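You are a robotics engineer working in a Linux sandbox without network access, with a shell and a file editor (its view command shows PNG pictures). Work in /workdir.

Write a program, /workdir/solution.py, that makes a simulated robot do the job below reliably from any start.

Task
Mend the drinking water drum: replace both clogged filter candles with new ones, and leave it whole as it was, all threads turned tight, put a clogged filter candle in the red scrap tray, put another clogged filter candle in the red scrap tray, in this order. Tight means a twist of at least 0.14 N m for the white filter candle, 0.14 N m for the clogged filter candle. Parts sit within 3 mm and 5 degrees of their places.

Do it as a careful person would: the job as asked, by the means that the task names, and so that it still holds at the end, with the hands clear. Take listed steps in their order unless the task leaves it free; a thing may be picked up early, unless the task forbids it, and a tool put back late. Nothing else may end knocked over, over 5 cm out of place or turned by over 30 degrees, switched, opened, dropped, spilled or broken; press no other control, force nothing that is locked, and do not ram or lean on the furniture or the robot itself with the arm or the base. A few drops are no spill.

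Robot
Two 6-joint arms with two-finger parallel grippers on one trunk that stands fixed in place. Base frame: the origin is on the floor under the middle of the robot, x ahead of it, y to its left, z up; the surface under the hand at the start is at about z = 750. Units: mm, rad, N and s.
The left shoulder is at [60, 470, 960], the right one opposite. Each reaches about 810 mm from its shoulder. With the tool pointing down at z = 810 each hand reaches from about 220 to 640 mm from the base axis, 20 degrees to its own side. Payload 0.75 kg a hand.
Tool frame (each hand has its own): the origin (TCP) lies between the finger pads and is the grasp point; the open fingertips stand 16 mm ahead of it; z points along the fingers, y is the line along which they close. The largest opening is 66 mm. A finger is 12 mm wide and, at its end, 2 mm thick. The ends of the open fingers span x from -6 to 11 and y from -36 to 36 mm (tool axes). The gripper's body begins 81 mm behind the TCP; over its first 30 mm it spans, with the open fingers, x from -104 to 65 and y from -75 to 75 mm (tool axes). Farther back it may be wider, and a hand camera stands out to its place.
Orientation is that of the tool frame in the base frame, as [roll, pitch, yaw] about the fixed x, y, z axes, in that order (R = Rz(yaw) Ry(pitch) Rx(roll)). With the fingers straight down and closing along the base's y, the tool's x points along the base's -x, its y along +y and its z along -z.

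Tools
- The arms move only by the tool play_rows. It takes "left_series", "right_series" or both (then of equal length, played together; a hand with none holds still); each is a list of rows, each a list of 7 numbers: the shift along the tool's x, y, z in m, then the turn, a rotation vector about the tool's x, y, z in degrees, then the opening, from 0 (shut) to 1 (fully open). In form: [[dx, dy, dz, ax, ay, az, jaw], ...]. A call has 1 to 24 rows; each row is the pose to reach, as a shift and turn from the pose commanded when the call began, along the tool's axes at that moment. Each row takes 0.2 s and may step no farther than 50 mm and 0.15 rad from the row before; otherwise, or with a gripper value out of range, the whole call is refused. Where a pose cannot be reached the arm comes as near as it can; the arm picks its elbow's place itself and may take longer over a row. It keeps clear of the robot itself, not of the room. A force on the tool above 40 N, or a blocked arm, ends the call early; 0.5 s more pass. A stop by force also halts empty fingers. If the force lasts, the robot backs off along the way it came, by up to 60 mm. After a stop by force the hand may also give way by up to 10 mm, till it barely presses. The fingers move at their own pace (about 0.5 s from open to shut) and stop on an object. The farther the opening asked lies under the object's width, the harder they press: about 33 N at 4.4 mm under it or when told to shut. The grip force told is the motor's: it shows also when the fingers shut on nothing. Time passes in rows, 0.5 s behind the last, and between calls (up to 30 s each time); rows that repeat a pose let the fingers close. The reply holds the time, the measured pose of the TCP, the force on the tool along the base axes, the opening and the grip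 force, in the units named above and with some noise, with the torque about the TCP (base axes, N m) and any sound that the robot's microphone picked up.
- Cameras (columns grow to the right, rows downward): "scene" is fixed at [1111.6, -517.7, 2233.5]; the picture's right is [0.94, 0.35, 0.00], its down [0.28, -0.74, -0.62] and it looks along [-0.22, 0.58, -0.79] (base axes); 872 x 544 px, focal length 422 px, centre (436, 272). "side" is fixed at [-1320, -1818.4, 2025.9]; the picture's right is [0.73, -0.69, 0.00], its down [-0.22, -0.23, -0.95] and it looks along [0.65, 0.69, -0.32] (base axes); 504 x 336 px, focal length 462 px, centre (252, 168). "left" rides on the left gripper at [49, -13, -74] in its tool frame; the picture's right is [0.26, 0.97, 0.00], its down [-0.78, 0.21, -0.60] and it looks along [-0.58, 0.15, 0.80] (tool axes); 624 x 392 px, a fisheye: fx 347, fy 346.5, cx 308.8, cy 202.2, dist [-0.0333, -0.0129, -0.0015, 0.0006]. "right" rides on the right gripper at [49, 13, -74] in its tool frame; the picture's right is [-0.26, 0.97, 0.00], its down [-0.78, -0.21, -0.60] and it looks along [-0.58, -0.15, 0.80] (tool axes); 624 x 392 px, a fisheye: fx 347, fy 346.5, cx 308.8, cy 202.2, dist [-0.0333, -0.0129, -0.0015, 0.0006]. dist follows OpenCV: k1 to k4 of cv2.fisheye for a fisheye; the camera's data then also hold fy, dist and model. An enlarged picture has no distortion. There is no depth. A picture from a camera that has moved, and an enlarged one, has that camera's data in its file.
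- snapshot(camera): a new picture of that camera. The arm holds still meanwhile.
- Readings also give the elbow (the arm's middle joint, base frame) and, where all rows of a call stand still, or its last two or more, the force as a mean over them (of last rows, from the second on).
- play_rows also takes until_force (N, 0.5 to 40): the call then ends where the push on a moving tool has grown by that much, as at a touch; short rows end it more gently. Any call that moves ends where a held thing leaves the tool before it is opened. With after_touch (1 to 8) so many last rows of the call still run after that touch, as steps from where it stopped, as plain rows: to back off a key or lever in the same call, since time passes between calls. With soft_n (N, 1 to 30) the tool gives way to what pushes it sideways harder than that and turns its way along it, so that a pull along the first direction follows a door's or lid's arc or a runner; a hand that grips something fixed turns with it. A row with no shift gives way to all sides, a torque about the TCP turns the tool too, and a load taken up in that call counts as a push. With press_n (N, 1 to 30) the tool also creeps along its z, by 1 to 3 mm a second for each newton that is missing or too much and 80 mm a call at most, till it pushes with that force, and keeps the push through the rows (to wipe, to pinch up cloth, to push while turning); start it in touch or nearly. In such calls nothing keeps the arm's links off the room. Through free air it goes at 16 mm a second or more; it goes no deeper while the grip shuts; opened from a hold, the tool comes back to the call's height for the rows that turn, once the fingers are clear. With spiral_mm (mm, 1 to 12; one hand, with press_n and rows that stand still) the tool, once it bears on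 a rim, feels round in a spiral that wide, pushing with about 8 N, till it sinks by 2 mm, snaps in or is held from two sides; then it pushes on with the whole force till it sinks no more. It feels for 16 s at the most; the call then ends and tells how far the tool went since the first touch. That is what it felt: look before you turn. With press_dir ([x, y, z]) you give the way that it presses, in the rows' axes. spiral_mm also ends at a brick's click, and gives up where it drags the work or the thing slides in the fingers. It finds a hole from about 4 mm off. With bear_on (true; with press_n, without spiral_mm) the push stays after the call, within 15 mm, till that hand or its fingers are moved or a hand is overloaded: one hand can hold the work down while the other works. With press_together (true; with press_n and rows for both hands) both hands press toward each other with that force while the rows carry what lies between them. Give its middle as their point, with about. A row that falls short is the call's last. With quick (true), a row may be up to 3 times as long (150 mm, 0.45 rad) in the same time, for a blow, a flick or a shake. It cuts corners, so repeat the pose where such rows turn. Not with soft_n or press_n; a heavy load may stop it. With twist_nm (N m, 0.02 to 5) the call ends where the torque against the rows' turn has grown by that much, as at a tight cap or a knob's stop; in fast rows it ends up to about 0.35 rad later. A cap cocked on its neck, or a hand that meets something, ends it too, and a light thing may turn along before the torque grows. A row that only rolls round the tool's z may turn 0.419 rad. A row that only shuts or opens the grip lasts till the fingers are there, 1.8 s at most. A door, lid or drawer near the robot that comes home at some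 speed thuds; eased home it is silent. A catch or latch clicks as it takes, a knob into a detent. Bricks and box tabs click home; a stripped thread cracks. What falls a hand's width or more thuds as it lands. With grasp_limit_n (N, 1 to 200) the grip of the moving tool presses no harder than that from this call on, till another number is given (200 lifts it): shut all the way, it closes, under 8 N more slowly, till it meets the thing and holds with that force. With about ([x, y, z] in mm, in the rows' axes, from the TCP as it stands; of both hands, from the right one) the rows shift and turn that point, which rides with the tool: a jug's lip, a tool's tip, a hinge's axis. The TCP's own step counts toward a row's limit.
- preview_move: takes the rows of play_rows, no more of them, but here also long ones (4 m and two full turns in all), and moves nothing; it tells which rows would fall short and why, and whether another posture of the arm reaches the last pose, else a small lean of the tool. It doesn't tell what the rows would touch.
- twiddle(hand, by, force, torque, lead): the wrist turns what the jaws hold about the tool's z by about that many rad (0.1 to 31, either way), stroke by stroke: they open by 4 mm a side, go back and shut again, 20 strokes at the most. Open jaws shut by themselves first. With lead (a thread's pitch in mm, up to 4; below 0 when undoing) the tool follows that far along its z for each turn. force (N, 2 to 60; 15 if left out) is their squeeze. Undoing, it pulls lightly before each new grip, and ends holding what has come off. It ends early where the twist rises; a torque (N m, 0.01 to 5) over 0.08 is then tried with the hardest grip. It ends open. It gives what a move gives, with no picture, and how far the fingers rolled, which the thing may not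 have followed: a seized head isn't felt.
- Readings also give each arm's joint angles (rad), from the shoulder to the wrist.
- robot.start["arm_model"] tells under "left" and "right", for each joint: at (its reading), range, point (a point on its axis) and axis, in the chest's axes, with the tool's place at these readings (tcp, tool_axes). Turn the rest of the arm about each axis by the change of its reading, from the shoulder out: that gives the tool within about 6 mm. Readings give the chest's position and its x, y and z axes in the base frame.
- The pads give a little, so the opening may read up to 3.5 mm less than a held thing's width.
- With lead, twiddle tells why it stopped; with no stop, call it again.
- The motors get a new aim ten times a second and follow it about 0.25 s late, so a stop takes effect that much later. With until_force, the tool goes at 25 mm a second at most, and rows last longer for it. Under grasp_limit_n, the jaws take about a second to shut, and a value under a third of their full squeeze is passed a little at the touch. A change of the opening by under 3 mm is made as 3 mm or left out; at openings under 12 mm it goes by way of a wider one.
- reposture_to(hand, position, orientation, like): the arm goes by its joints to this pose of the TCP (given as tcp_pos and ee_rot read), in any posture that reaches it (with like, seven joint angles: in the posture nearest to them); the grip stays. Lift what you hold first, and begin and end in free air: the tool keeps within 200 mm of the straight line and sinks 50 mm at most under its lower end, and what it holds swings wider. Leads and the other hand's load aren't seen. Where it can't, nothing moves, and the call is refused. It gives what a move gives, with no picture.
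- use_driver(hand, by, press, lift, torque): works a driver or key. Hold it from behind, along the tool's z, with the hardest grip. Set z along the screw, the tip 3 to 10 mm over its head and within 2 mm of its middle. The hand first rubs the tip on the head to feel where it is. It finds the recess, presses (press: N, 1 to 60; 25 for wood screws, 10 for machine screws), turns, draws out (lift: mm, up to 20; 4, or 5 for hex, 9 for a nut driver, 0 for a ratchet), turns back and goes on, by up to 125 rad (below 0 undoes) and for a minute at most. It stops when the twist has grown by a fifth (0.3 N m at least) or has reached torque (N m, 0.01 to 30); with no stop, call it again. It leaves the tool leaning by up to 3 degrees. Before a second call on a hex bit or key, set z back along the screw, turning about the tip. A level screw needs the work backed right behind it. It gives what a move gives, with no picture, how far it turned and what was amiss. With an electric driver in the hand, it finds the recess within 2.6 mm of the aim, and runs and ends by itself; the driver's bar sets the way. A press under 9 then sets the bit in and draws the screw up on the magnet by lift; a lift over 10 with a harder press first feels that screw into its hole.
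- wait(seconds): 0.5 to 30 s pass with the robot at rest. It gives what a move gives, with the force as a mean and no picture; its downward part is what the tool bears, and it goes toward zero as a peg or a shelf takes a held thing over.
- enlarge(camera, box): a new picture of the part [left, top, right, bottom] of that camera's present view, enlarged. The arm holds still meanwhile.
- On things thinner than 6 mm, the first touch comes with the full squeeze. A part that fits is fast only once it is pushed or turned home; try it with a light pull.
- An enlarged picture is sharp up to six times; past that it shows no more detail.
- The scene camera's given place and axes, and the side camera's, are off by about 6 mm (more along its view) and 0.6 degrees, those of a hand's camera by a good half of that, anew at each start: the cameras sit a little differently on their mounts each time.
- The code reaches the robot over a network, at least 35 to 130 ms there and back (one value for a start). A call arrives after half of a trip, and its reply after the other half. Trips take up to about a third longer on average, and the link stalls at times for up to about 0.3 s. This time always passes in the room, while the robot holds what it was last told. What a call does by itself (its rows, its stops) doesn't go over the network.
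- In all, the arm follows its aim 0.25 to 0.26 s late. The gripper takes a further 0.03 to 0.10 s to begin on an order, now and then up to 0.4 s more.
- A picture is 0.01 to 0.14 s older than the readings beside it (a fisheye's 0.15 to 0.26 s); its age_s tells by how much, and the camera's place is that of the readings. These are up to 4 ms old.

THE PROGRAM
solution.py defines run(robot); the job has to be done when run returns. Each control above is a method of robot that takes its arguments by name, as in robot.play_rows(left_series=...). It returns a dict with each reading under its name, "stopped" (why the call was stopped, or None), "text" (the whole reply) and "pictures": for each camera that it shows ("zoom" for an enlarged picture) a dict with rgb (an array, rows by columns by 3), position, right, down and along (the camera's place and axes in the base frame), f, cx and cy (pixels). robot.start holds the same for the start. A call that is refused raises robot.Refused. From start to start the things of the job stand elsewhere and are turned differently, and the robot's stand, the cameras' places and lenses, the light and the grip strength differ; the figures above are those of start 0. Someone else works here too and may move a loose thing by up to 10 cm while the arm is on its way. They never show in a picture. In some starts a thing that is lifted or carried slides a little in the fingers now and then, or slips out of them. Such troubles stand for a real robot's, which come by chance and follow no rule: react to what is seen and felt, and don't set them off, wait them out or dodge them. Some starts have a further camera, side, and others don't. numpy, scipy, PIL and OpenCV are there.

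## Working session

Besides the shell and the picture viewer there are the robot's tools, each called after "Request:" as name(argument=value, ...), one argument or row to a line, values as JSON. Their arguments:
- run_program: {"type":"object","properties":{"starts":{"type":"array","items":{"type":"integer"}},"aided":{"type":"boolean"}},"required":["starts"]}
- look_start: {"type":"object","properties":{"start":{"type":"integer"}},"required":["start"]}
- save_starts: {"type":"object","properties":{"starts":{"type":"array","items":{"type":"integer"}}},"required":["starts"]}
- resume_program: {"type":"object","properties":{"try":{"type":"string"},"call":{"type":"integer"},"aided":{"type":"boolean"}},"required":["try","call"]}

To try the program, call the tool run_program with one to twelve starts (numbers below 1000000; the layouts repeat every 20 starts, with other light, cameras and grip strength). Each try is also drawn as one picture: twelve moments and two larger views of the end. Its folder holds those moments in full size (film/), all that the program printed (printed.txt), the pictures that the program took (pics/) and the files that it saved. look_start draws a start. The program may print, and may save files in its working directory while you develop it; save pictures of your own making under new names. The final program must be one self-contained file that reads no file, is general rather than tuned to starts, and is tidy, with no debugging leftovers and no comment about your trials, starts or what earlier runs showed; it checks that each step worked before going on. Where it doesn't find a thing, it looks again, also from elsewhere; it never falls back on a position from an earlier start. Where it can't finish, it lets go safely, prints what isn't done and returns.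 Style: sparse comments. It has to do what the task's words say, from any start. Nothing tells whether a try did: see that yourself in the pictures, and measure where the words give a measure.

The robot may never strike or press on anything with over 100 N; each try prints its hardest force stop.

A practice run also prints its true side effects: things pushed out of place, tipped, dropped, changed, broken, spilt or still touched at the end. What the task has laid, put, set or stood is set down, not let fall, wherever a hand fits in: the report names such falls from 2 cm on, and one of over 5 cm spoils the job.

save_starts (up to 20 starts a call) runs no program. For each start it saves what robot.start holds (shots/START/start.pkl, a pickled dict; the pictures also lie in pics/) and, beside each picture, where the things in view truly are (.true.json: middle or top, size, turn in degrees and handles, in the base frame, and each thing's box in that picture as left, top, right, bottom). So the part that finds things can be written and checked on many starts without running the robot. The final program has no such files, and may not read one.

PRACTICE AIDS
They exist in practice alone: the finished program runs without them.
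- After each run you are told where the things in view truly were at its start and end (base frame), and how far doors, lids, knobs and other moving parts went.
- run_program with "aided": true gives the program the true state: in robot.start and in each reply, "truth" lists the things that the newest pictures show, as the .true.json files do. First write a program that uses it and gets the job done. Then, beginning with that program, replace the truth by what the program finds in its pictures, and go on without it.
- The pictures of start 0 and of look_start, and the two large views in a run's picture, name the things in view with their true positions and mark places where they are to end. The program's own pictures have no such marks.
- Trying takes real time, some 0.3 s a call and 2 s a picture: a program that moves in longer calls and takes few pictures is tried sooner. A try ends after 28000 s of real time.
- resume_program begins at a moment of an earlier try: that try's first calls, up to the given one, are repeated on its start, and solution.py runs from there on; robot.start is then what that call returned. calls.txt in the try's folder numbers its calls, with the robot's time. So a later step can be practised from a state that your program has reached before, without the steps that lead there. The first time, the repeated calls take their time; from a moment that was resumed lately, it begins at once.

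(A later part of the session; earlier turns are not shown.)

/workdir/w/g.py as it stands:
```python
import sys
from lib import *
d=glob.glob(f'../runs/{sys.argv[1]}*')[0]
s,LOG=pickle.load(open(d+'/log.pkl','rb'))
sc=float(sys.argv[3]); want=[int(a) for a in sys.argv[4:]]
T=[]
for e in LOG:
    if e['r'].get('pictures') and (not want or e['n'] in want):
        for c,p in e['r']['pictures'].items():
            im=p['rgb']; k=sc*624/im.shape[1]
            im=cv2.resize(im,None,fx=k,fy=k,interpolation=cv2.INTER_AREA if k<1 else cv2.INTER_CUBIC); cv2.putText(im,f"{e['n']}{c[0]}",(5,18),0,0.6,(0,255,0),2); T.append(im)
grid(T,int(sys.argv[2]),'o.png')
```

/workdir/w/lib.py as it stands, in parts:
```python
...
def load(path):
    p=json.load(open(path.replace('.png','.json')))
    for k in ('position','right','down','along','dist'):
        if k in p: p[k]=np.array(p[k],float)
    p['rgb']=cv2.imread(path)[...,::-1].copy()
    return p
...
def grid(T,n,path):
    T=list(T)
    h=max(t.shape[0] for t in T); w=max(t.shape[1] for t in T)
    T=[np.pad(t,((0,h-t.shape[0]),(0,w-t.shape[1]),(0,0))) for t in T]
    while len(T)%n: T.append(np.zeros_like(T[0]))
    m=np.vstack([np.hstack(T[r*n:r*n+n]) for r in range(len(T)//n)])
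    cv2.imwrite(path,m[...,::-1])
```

View /workdir/w/o.png

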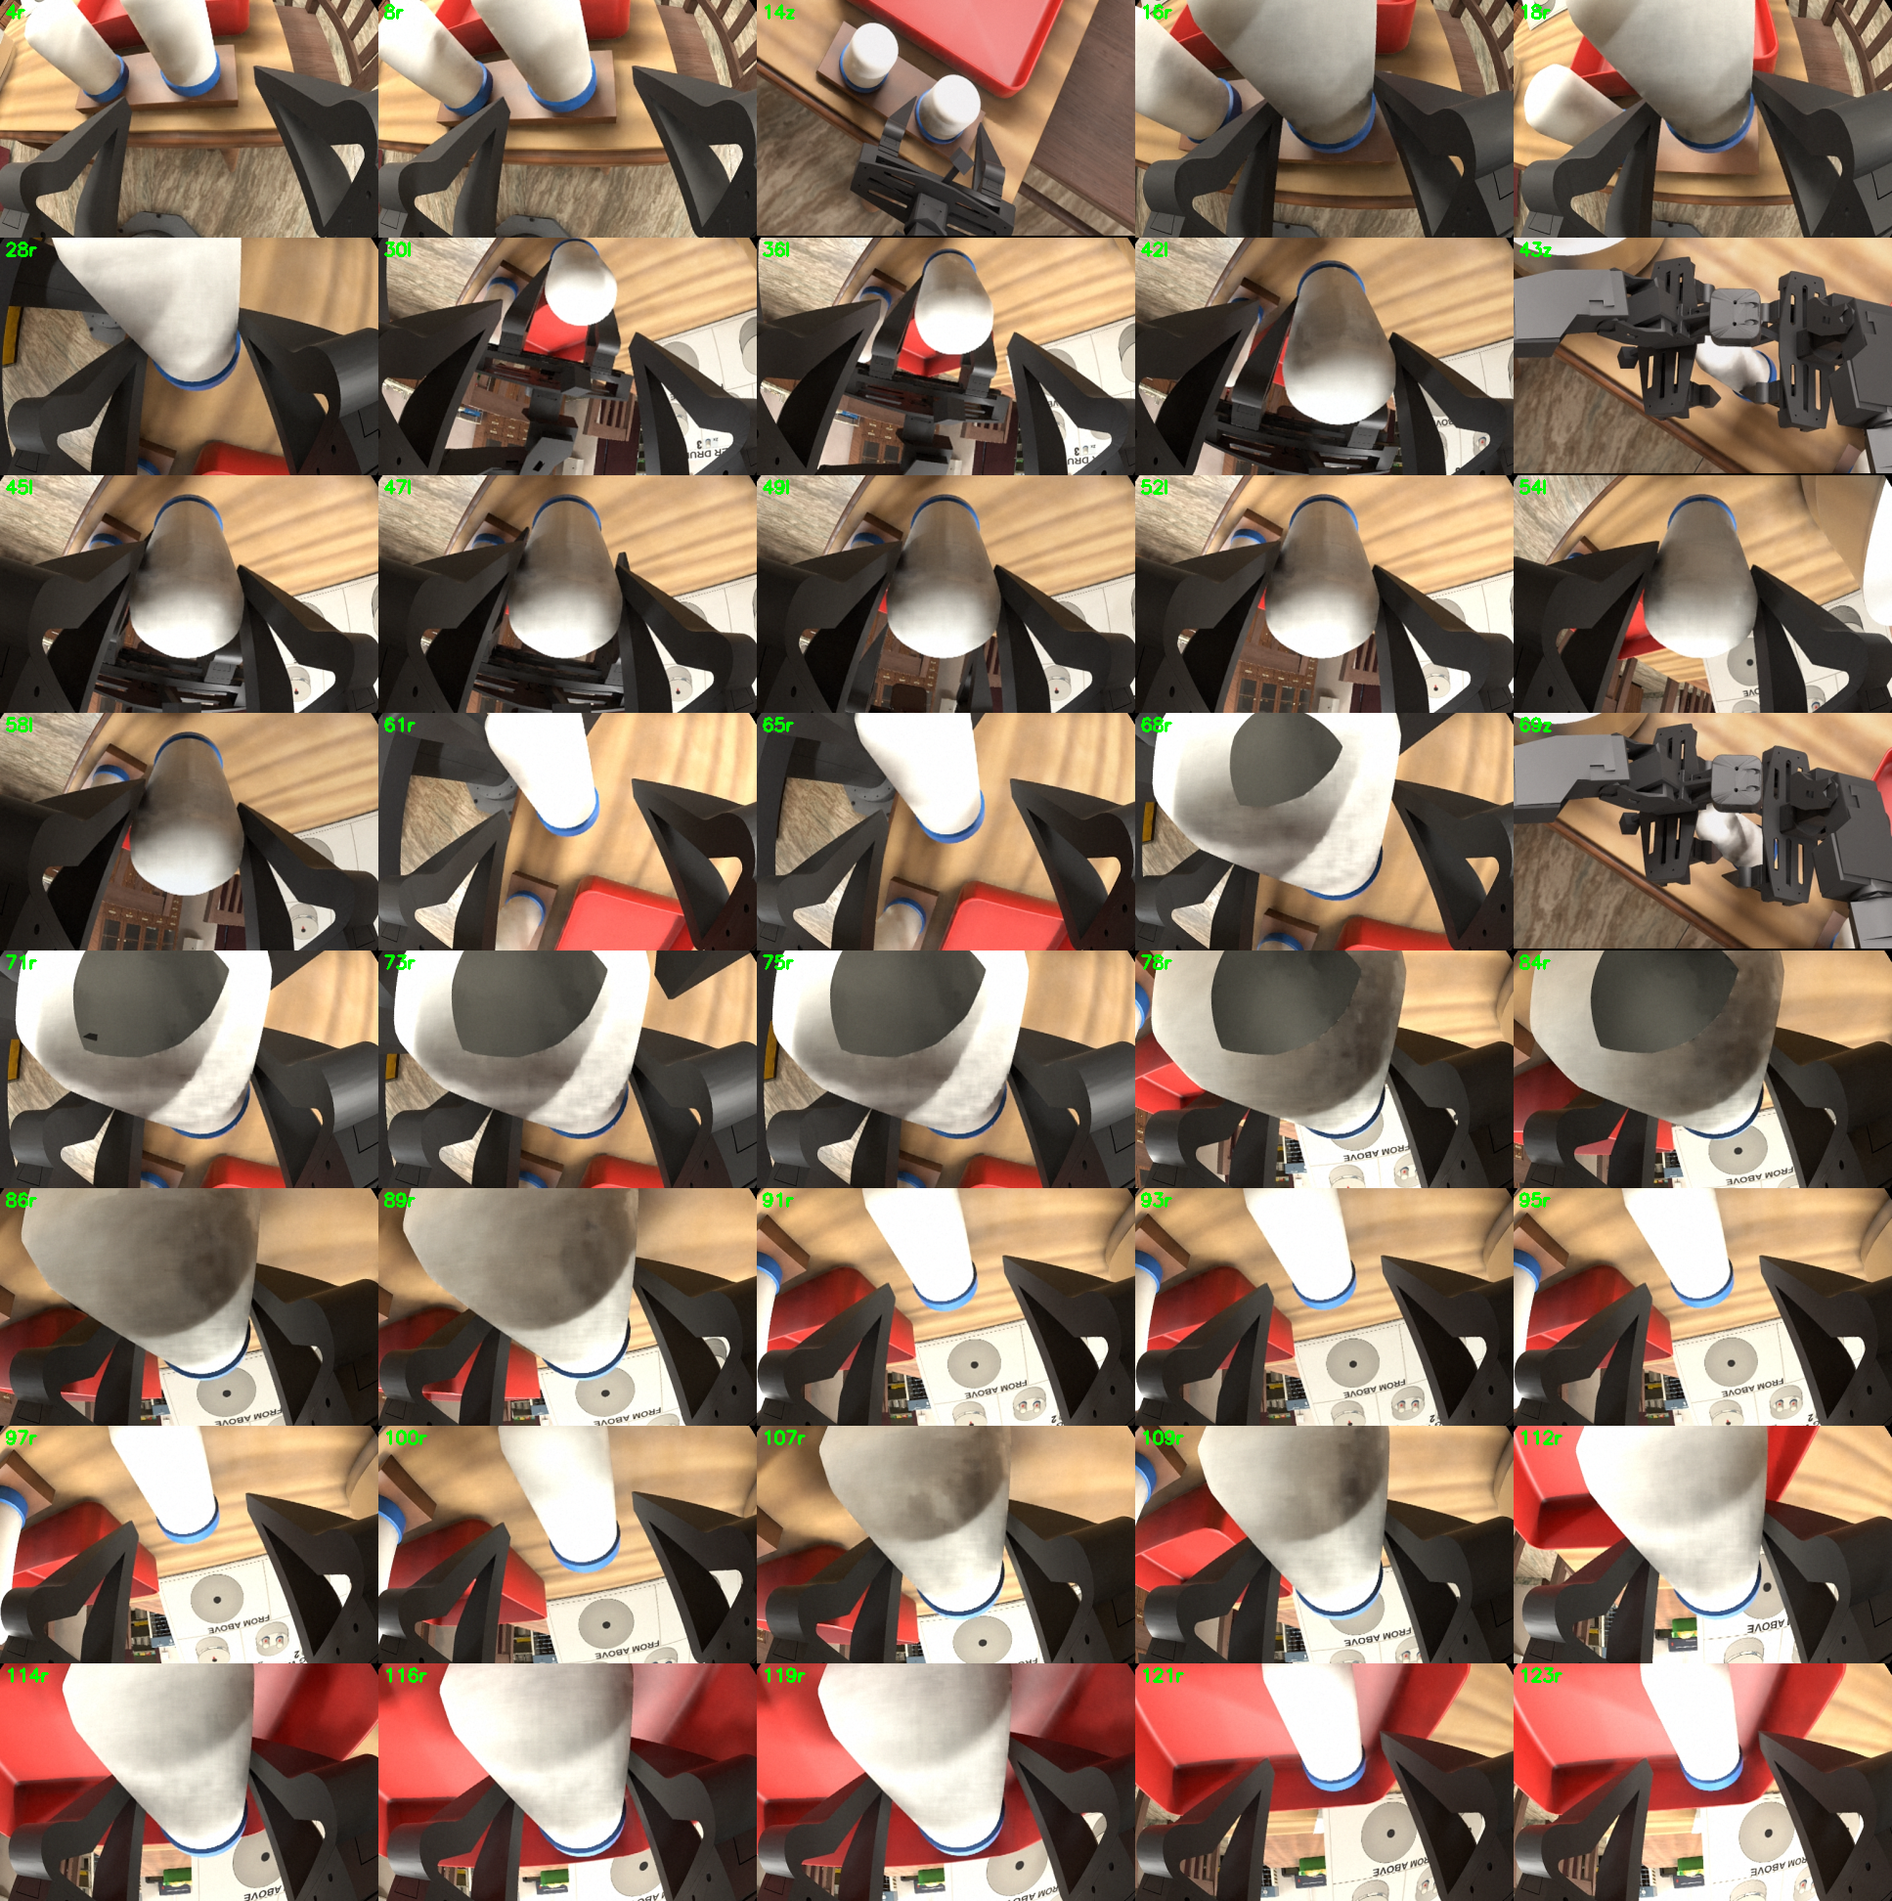

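```bash
cd /workdir
cd w; grep -n -E "snapshot|enlarge" ../runs/011_start8/log.txt | cut -d' ' -f1 | cut -d'#' -f2 | tr '\n' ' '; python3 g.py 011_start8 3 1 2 13 24 85 89 91 92 98 24 193 196 208 214 226 245 246
```

```text
2 13 20 24 31 37 39 48 52 57 62 67 72 78 79 81 85 87 89 91 92 96 98 100 106 110 112 115 117 119 126 132 134 137 140 147 154 161 169 174 179 184 190 193 196 207 214 217 219 225 228 230 234 239 241 245 246 
```

View /workdir/w/o.png

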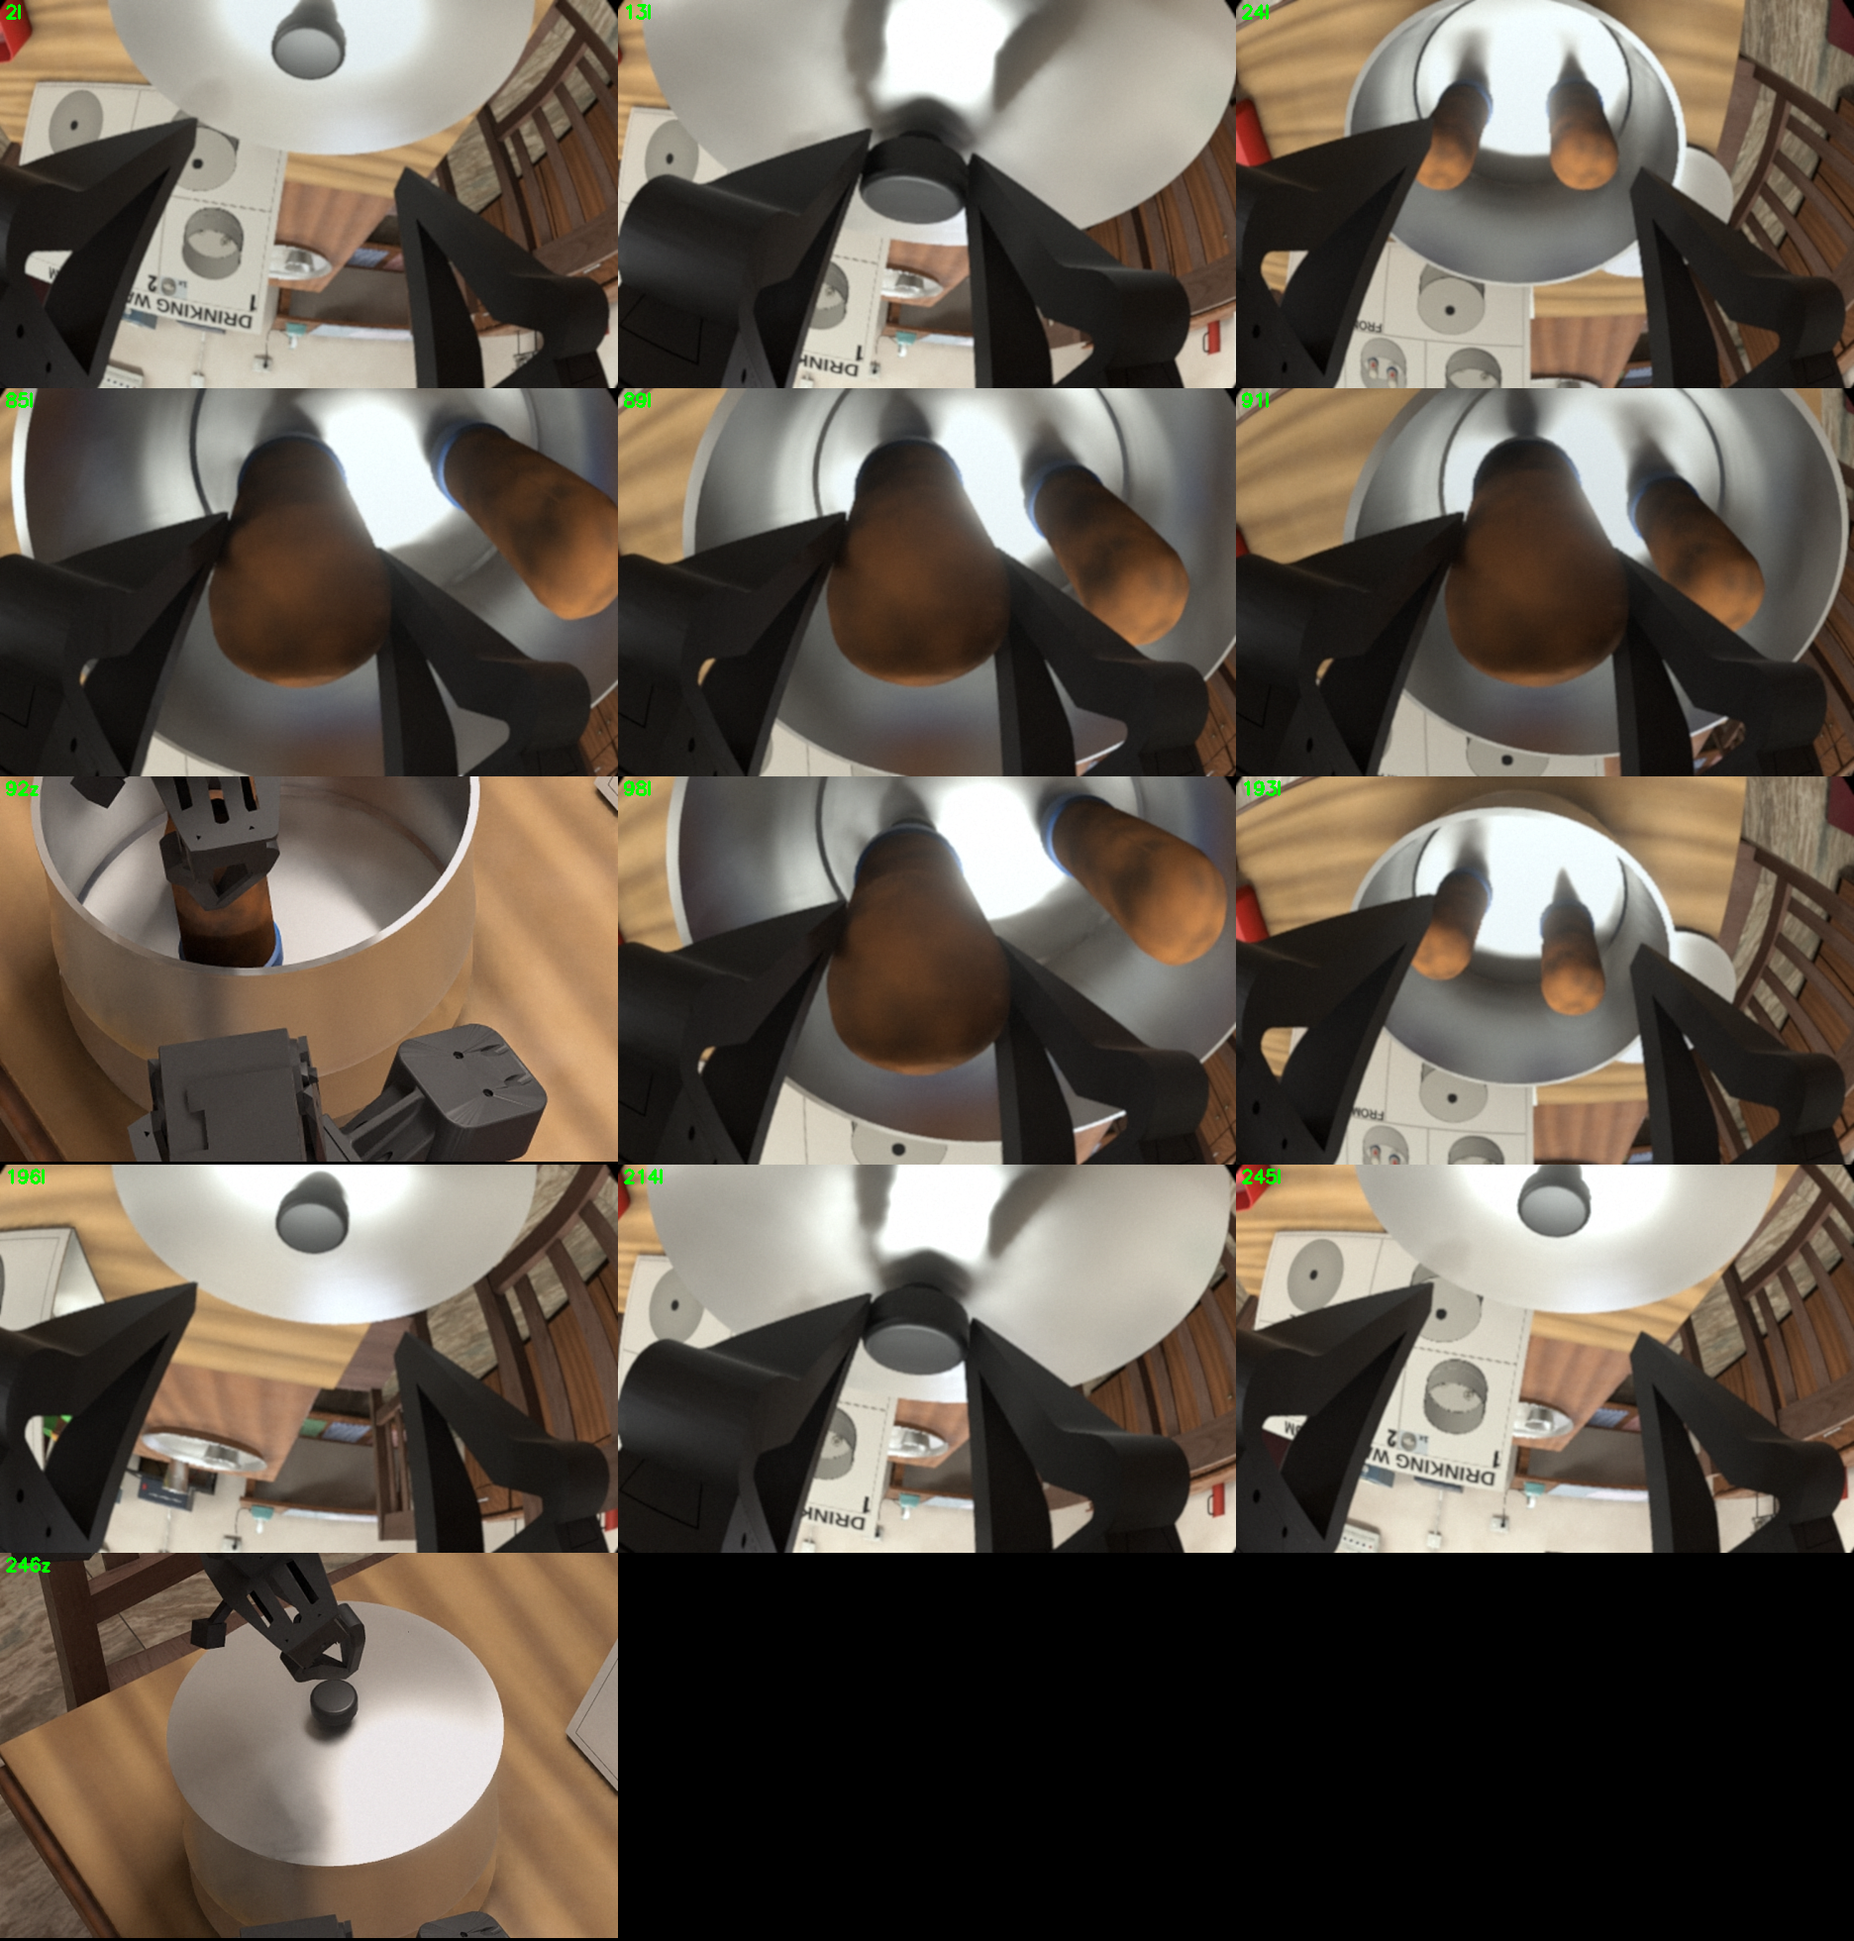

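```bash
cd /workdir/w && cat > big.py <<'E'
import sys
from lib import *
d=glob.glob(f'../runs/{sys.argv[1]}*')[0]
s,LOG=pickle.load(open(d+'/log.pkl','rb'))
T=[]
for a in sys.argv[3:]:
    n,x0,y0,x1,y1=map(int,a.split(','))
    im=list(LOG[n-1]['r']['pictures'].values())[0]['rgb'][y0:y1,x0:x1]; k=600/max(im.shape[:2])
    T.append(cv2.resize(im,None,fx=k,fy=k,interpolation=cv2.INTER_CUBIC))
grid(T,int(sys.argv[2]),'o.png')
E
python3 big.py 011_start2 3 14,60,0,560,450 4,0,0,450,240 18,0,60,260,300 30,220,0,440,200 100,160,0,440,260 61,160,0,440,260; cp o.png o1.png; python3 big.py 010 2 102,150,100,600,500 104,40,0,440,260; python3 - <<'E'
import cv2,numpy as np
a=cv2.imread('o1.png'); b=cv2.imread('o.png'); b=np.pad(b,((0,0),(0,a.shape[1]-b.shape[1]),(0,0))); cv2.imwrite('o.png',np.vstack([a,b]))
E
```

```text
(no output)
```

View /workdir/w/o.png

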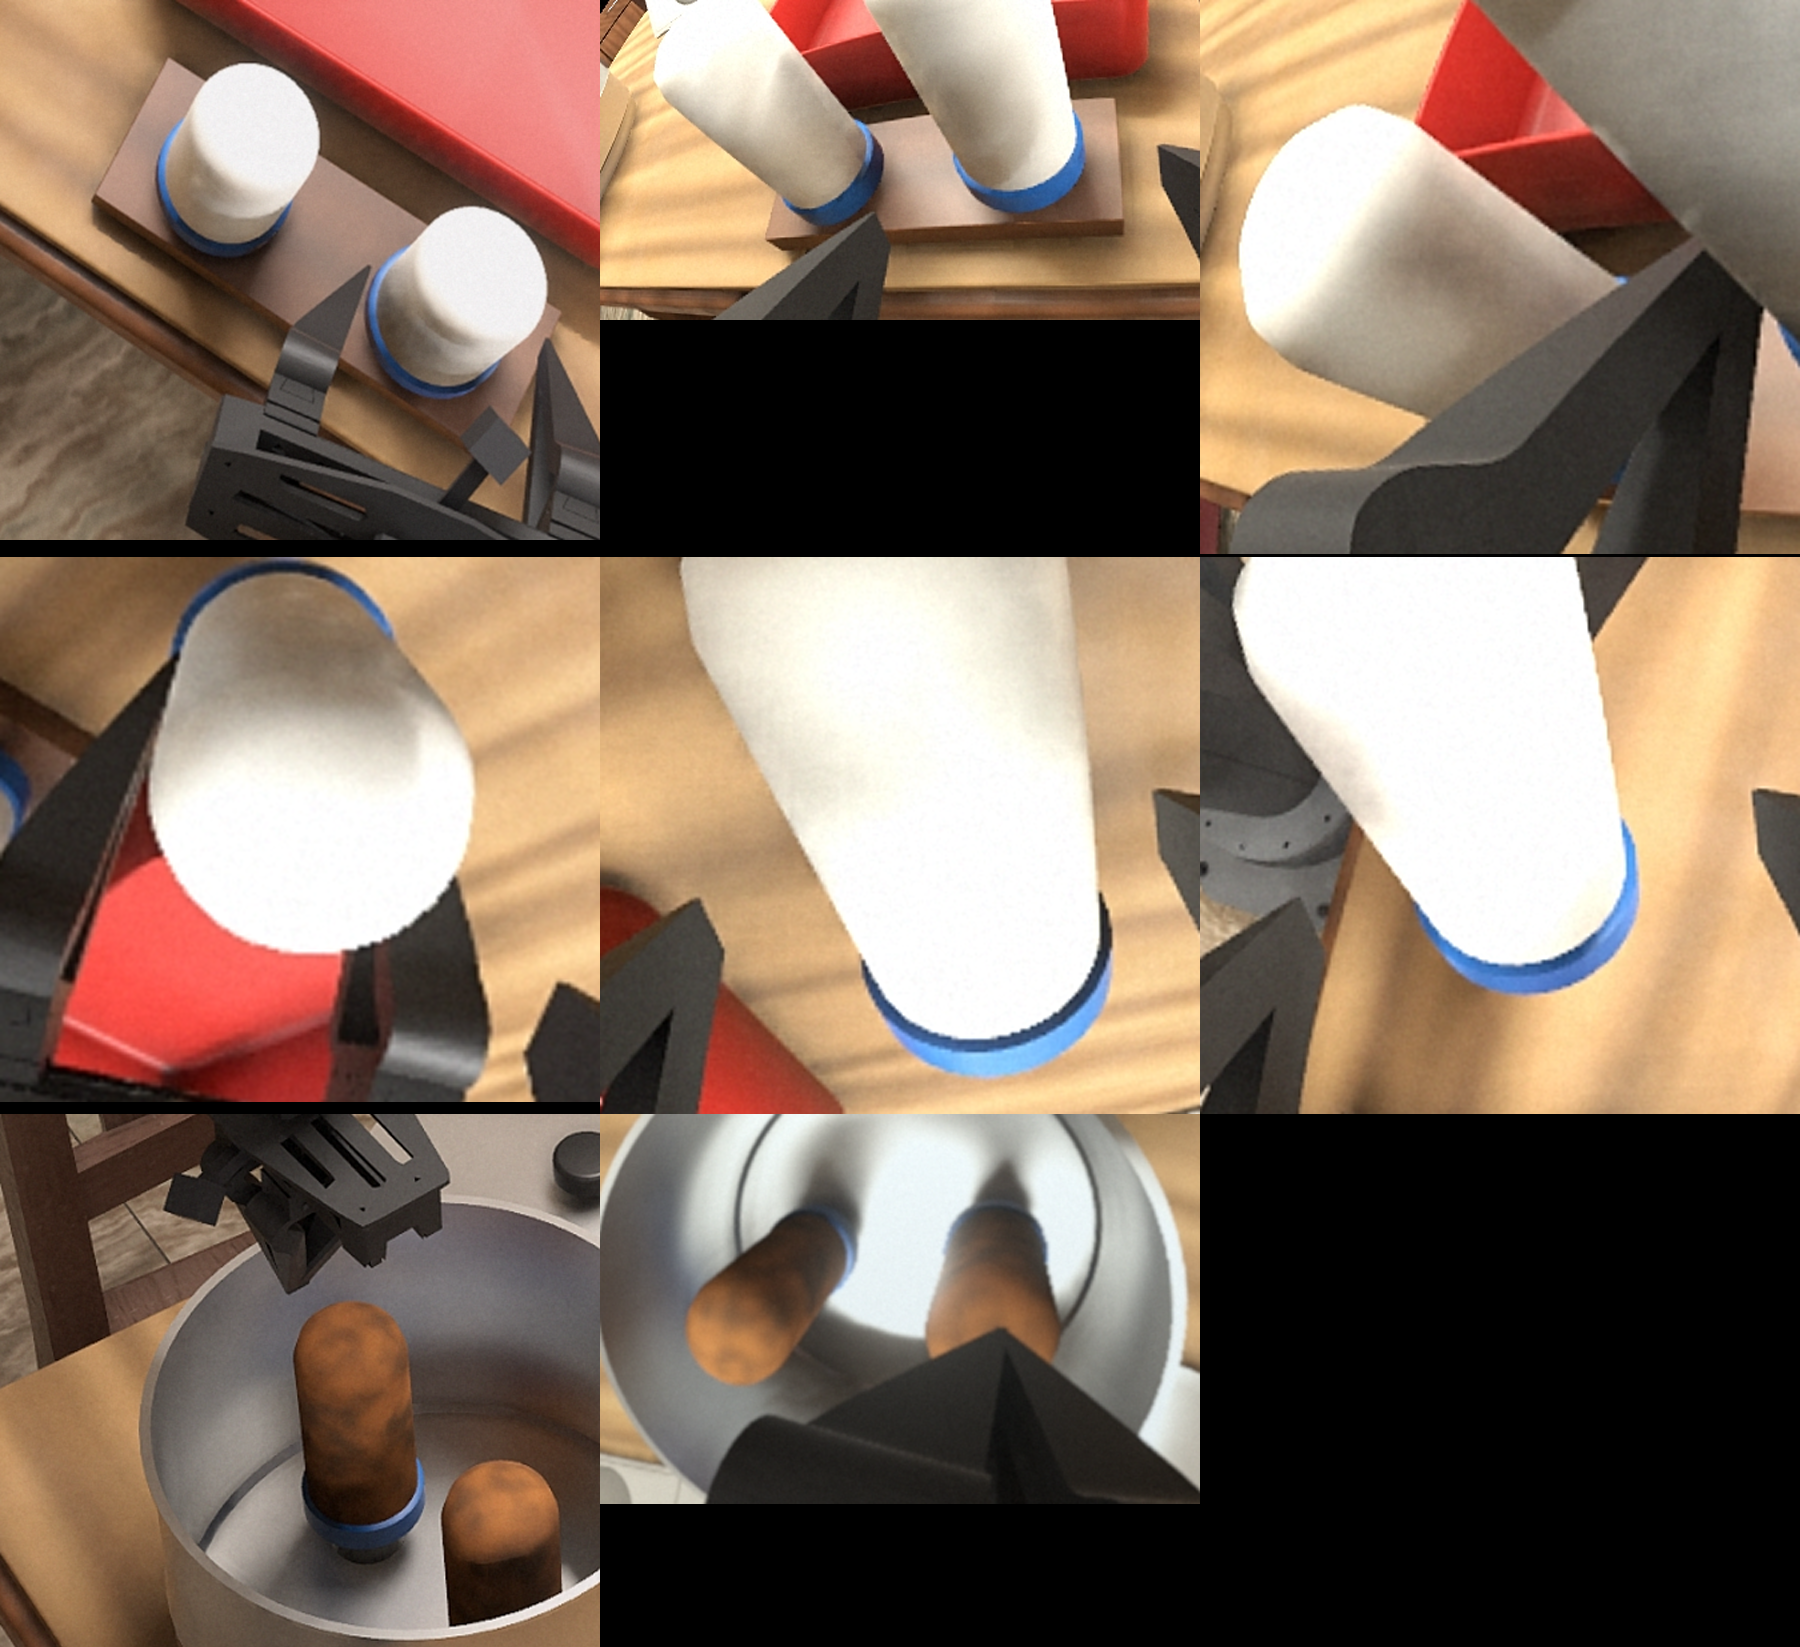

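```bash
cd /workdir && ls -la . src w runs | head -120 && cat src/kin.py
```

```text
.:
total 68
drwxr-xr-x  9 agent agent  4096 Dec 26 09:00 .
drwxr-xr-x 22 root  root   4096 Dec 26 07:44 ..
drwxr-xr-x  2 agent agent  4096 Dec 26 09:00 old
drwxr-xr-x  2 agent agent  4096 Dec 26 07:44 pics
drwxr-xr-x 15 agent agent  4096 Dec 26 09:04 runs
drwxr-xr-x 22 agent agent  4096 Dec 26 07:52 shots
-rw-r--r--  1 agent agent 28515 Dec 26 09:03 solution.py
drwxr-xr-x  2 agent agent  4096 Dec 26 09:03 src
drwxr-xr-x  3 agent agent  4096 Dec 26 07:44 start0
drwxr-xr-x  2 agent agent  4096 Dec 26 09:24 w

runs:
total 60
drwxr-xr-x 15 agent agent 4096 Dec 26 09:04 .
drwxr-xr-x  9 agent agent 4096 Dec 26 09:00 ..
drwxr-xr-x  4 agent agent 4096 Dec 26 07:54 002_start6
drwxr-xr-x  4 agent agent 4096 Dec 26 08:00 003_start0
drwxr-xr-x  4 agent agent 4096 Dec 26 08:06 004_start2
drwxr-xr-x  4 agent agent 4096 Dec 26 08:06 004_start8
drwxr-xr-x  4 agent agent 4096 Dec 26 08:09 005_start2
drwxr-xr-x  4 agent agent 4096 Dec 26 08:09 005_start8
drwxr-xr-x  4 agent agent 4096 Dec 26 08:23 006_start8
drwxr-xr-x  4 agent agent 4096 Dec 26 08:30 007_start8
drwxr-xr-x  4 agent agent 4096 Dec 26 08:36 008_start8
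drwxr-xr-x  4 agent agent 4096 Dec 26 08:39 009_start6
drwxr-xr-x  4 agent agent 4096 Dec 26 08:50 010_start8
drwxr-xr-x  4 agent agent 4096 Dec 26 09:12 011_start2
drwxr-xr-x  4 agent agent 4096 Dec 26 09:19 011_start8

src:
total 44
drwxr-xr-x 2 agent agent 4096 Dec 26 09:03 .
drwxr-xr-x 9 agent agent 4096 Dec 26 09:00 ..
-rw-r--r-- 1 agent agent 7791 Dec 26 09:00 arm.py
-rw-r--r-- 1 agent agent 2518 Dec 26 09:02 dev.py
-rw-r--r-- 1 agent agent 3839 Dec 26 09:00 kin.py
-rw-r--r-- 1 agent agent 8522 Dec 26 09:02 m7.py
-rw-r--r-- 1 agent agent 5845 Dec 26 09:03 room.py

w:
total 19096
drwxr-xr-x 2 agent agent    4096 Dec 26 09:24 .
drwxr-xr-x 9 agent agent    4096 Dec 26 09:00 ..
-rw-r--r-- 1 agent agent     385 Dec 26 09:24 big.py
-rw-r--r-- 1 agent agent    2300 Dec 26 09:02 fake.py
-rw-r--r-- 1 agent agent     558 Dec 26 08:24 g.py
-rw-r--r-- 1 agent agent    1253 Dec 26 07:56 lib.py
-rw-r--r-- 1 agent agent 3576108 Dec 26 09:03 log.pkl
-rw-r--r-- 1 agent agent   14684 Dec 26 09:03 log.txt
-rw-r--r-- 1 agent agent     986 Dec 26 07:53 mont.py
-rw-r--r-- 1 agent agent 2855656 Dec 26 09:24 o.png
-rw-r--r-- 1 agent agent 2108167 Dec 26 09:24 o1.png
-rw-r--r-- 1 agent agent 2879978 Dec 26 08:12 o_005_start2.png
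-rw-r--r-- 1 agent agent 2637303 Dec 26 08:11 o_005_start8.png
-rw-r--r-- 1 agent agent 3155351 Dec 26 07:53 scenes0.png
-rw-r--r-- 1 agent agent 2243176 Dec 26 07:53 scenes1.png
-rw-r--r-- 1 agent agent     613 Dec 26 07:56 t1.py
-rw-r--r-- 1 agent agent     678 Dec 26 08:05 t2.py
-rw-r--r-- 1 agent agent    1060 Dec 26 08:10 t3.py
-rw-r--r-- 1 agent agent     859 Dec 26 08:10 t4.py
-rw-r--r-- 1 agent agent    3795 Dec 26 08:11 t5.py
-rw-r--r-- 1 agent agent    2586 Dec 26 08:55 t6.py
-rw-r--r-- 1 agent agent     653 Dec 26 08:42 t7.py
-rw-r--r-- 1 agent agent     802 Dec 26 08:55 t8.py
-rw-r--r-- 1 agent agent     510 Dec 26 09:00 t9.py
import itertools

import cv2
import numpy as np
from scipy.spatial.transform import Rotation

X, Y, Z = np.eye(3)
norm = np.linalg.norm
rad = np.radians


class Trouble(Exception):
    pass


def unit(v):
    v = np.asarray(v, float)
    return v / (norm(v, axis=-1, keepdims=True) + 1e-12)


def rot(v):
    return cv2.Rodrigues(np.asarray(v, float))[0]


def rotvec(R):
    return Rotation.from_matrix(R[:3, :3]).as_rotvec()


def pose(p=(0, 0, 0), R=np.eye(3)):
    T = np.eye(4)
    T[:3, :3], T[:3, 3] = R, p
    return T


def inv(T):
    return pose(-T[:3, :3].T @ T[:3, 3], T[:3, :3].T)


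def apply(T, points):
    return np.asarray(points, float) @ T[:3, :3].T + T[:3, 3]


def gap(A, B):
    """Shift and turn that take pose A to pose B, in base axes."""
    return np.r_[B[:3, 3] - A[:3, 3], rotvec(B[:3, :3] @ A[:3, :3].T)]


def nudged(T, d):
    return pose(T[:3, 3] + d[:3], rot(d[3:]) @ T[:3, :3])


def shifted(T, d):
    return pose(T[:3, 3] + d, T[:3, :3])


def backed(T, distance):
    return shifted(T, -distance * T[:3, 2])


def heading(angle):
    return np.array([np.cos(angle), np.sin(angle), 0.0])


def bearing(v):
    return np.arctan2(v[1], v[0])


def downward(azimuth, lean=0.0, roll=0.0):
    """Axes with z down, leant out toward the azimuth; at roll 0, x lies on the near side."""
    return rot(azimuth * Z) @ rot((np.pi - lean) * Y) @ rot(roll * Z)


class Chain:
    """An arm's kinematics: waist, shoulder, elbow and a wrist whose three axes meet."""

    def __init__(self, start, side):
        model = start['arm_model'][side]
        self.live = [i for i, a in enumerate(model['axis']) if norm(a) > 0.5]
        self.limits = np.array(model['range'])[self.live].T
        upright, axes, points = np.eye(4), [], []
        for i in self.live:
            axis, point = unit(model['axis'][i]), np.array(model['point'][i])
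            axes.append(upright[:3, :3] @ axis)
            points.append(apply(upright, point))
            turn = rot(-model['at'][i] * axis)
            upright = upright @ pose(point - turn @ point, turn)
        self.sign = np.sign(np.sum(axes, axis=1))
        self.shoulder = points[1] + start['chest position']
        upper = points[2] - points[1]
        self.crank = np.arctan2(upper[0], upper[2])
        self.links = norm(upper), norm(points[4] - points[2]), norm(apply(upright, model['tcp']) - points[4])

    def frames(self, q):
        """Poses of the elbow, the wrist and the tool."""
        a = q * self.sign
        R = rot(a[0] * Z) @ rot((a[1] + self.crank) * Y)
        elbow = pose(self.shoulder + self.links[0] * R[:, 2], R @ rot((a[2] - self.crank) * Y))
        wrist = elbow @ pose(self.links[1] * Z, rot(a[3] * Z) @ rot(a[4] * Y))
        return elbow, wrist, wrist @ pose(self.links[2] * Z, rot(a[5] * Z))

    def fk(self, q):
        return self.frames(q)[2]

    def stretch(self, T):
        """How many mm the wrist could go farther out."""
        return sum(self.links[:2]) - norm(backed(T, self.links[2])[:3, 3] - self.shoulder)

    def ik(self, T):
        """The postures with the elbow up that give this pose, whatever the joints' limits."""
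        upper, fore, hand = self.links
        d = backed(T, hand)[:3, 3] - self.shoulder
        span = norm(d)
        if not 100 < span < upper + fore:
            return []
        rise = np.arccos((upper ** 2 + span ** 2 - fore ** 2) / (2 * upper * span))
        bend = np.arccos((span ** 2 - upper ** 2 - fore ** 2) / (2 * upper * fore))
        a = [bearing(d), np.arccos(d[2] / span) - rise - self.crank, bend + self.crank]
        M = (rot(a[0] * Z) @ rot((a[1] + a[2]) * Y)).T @ T[:3, :3]
        return [self.sign * np.r_[a, bearing(s * M[:, 2]), s * np.arccos(np.clip(M[2, 2], -1, 1)),
                                  np.arctan2(s * M[2, 1], -s * M[2, 0])] for s in (1, -1)]
```

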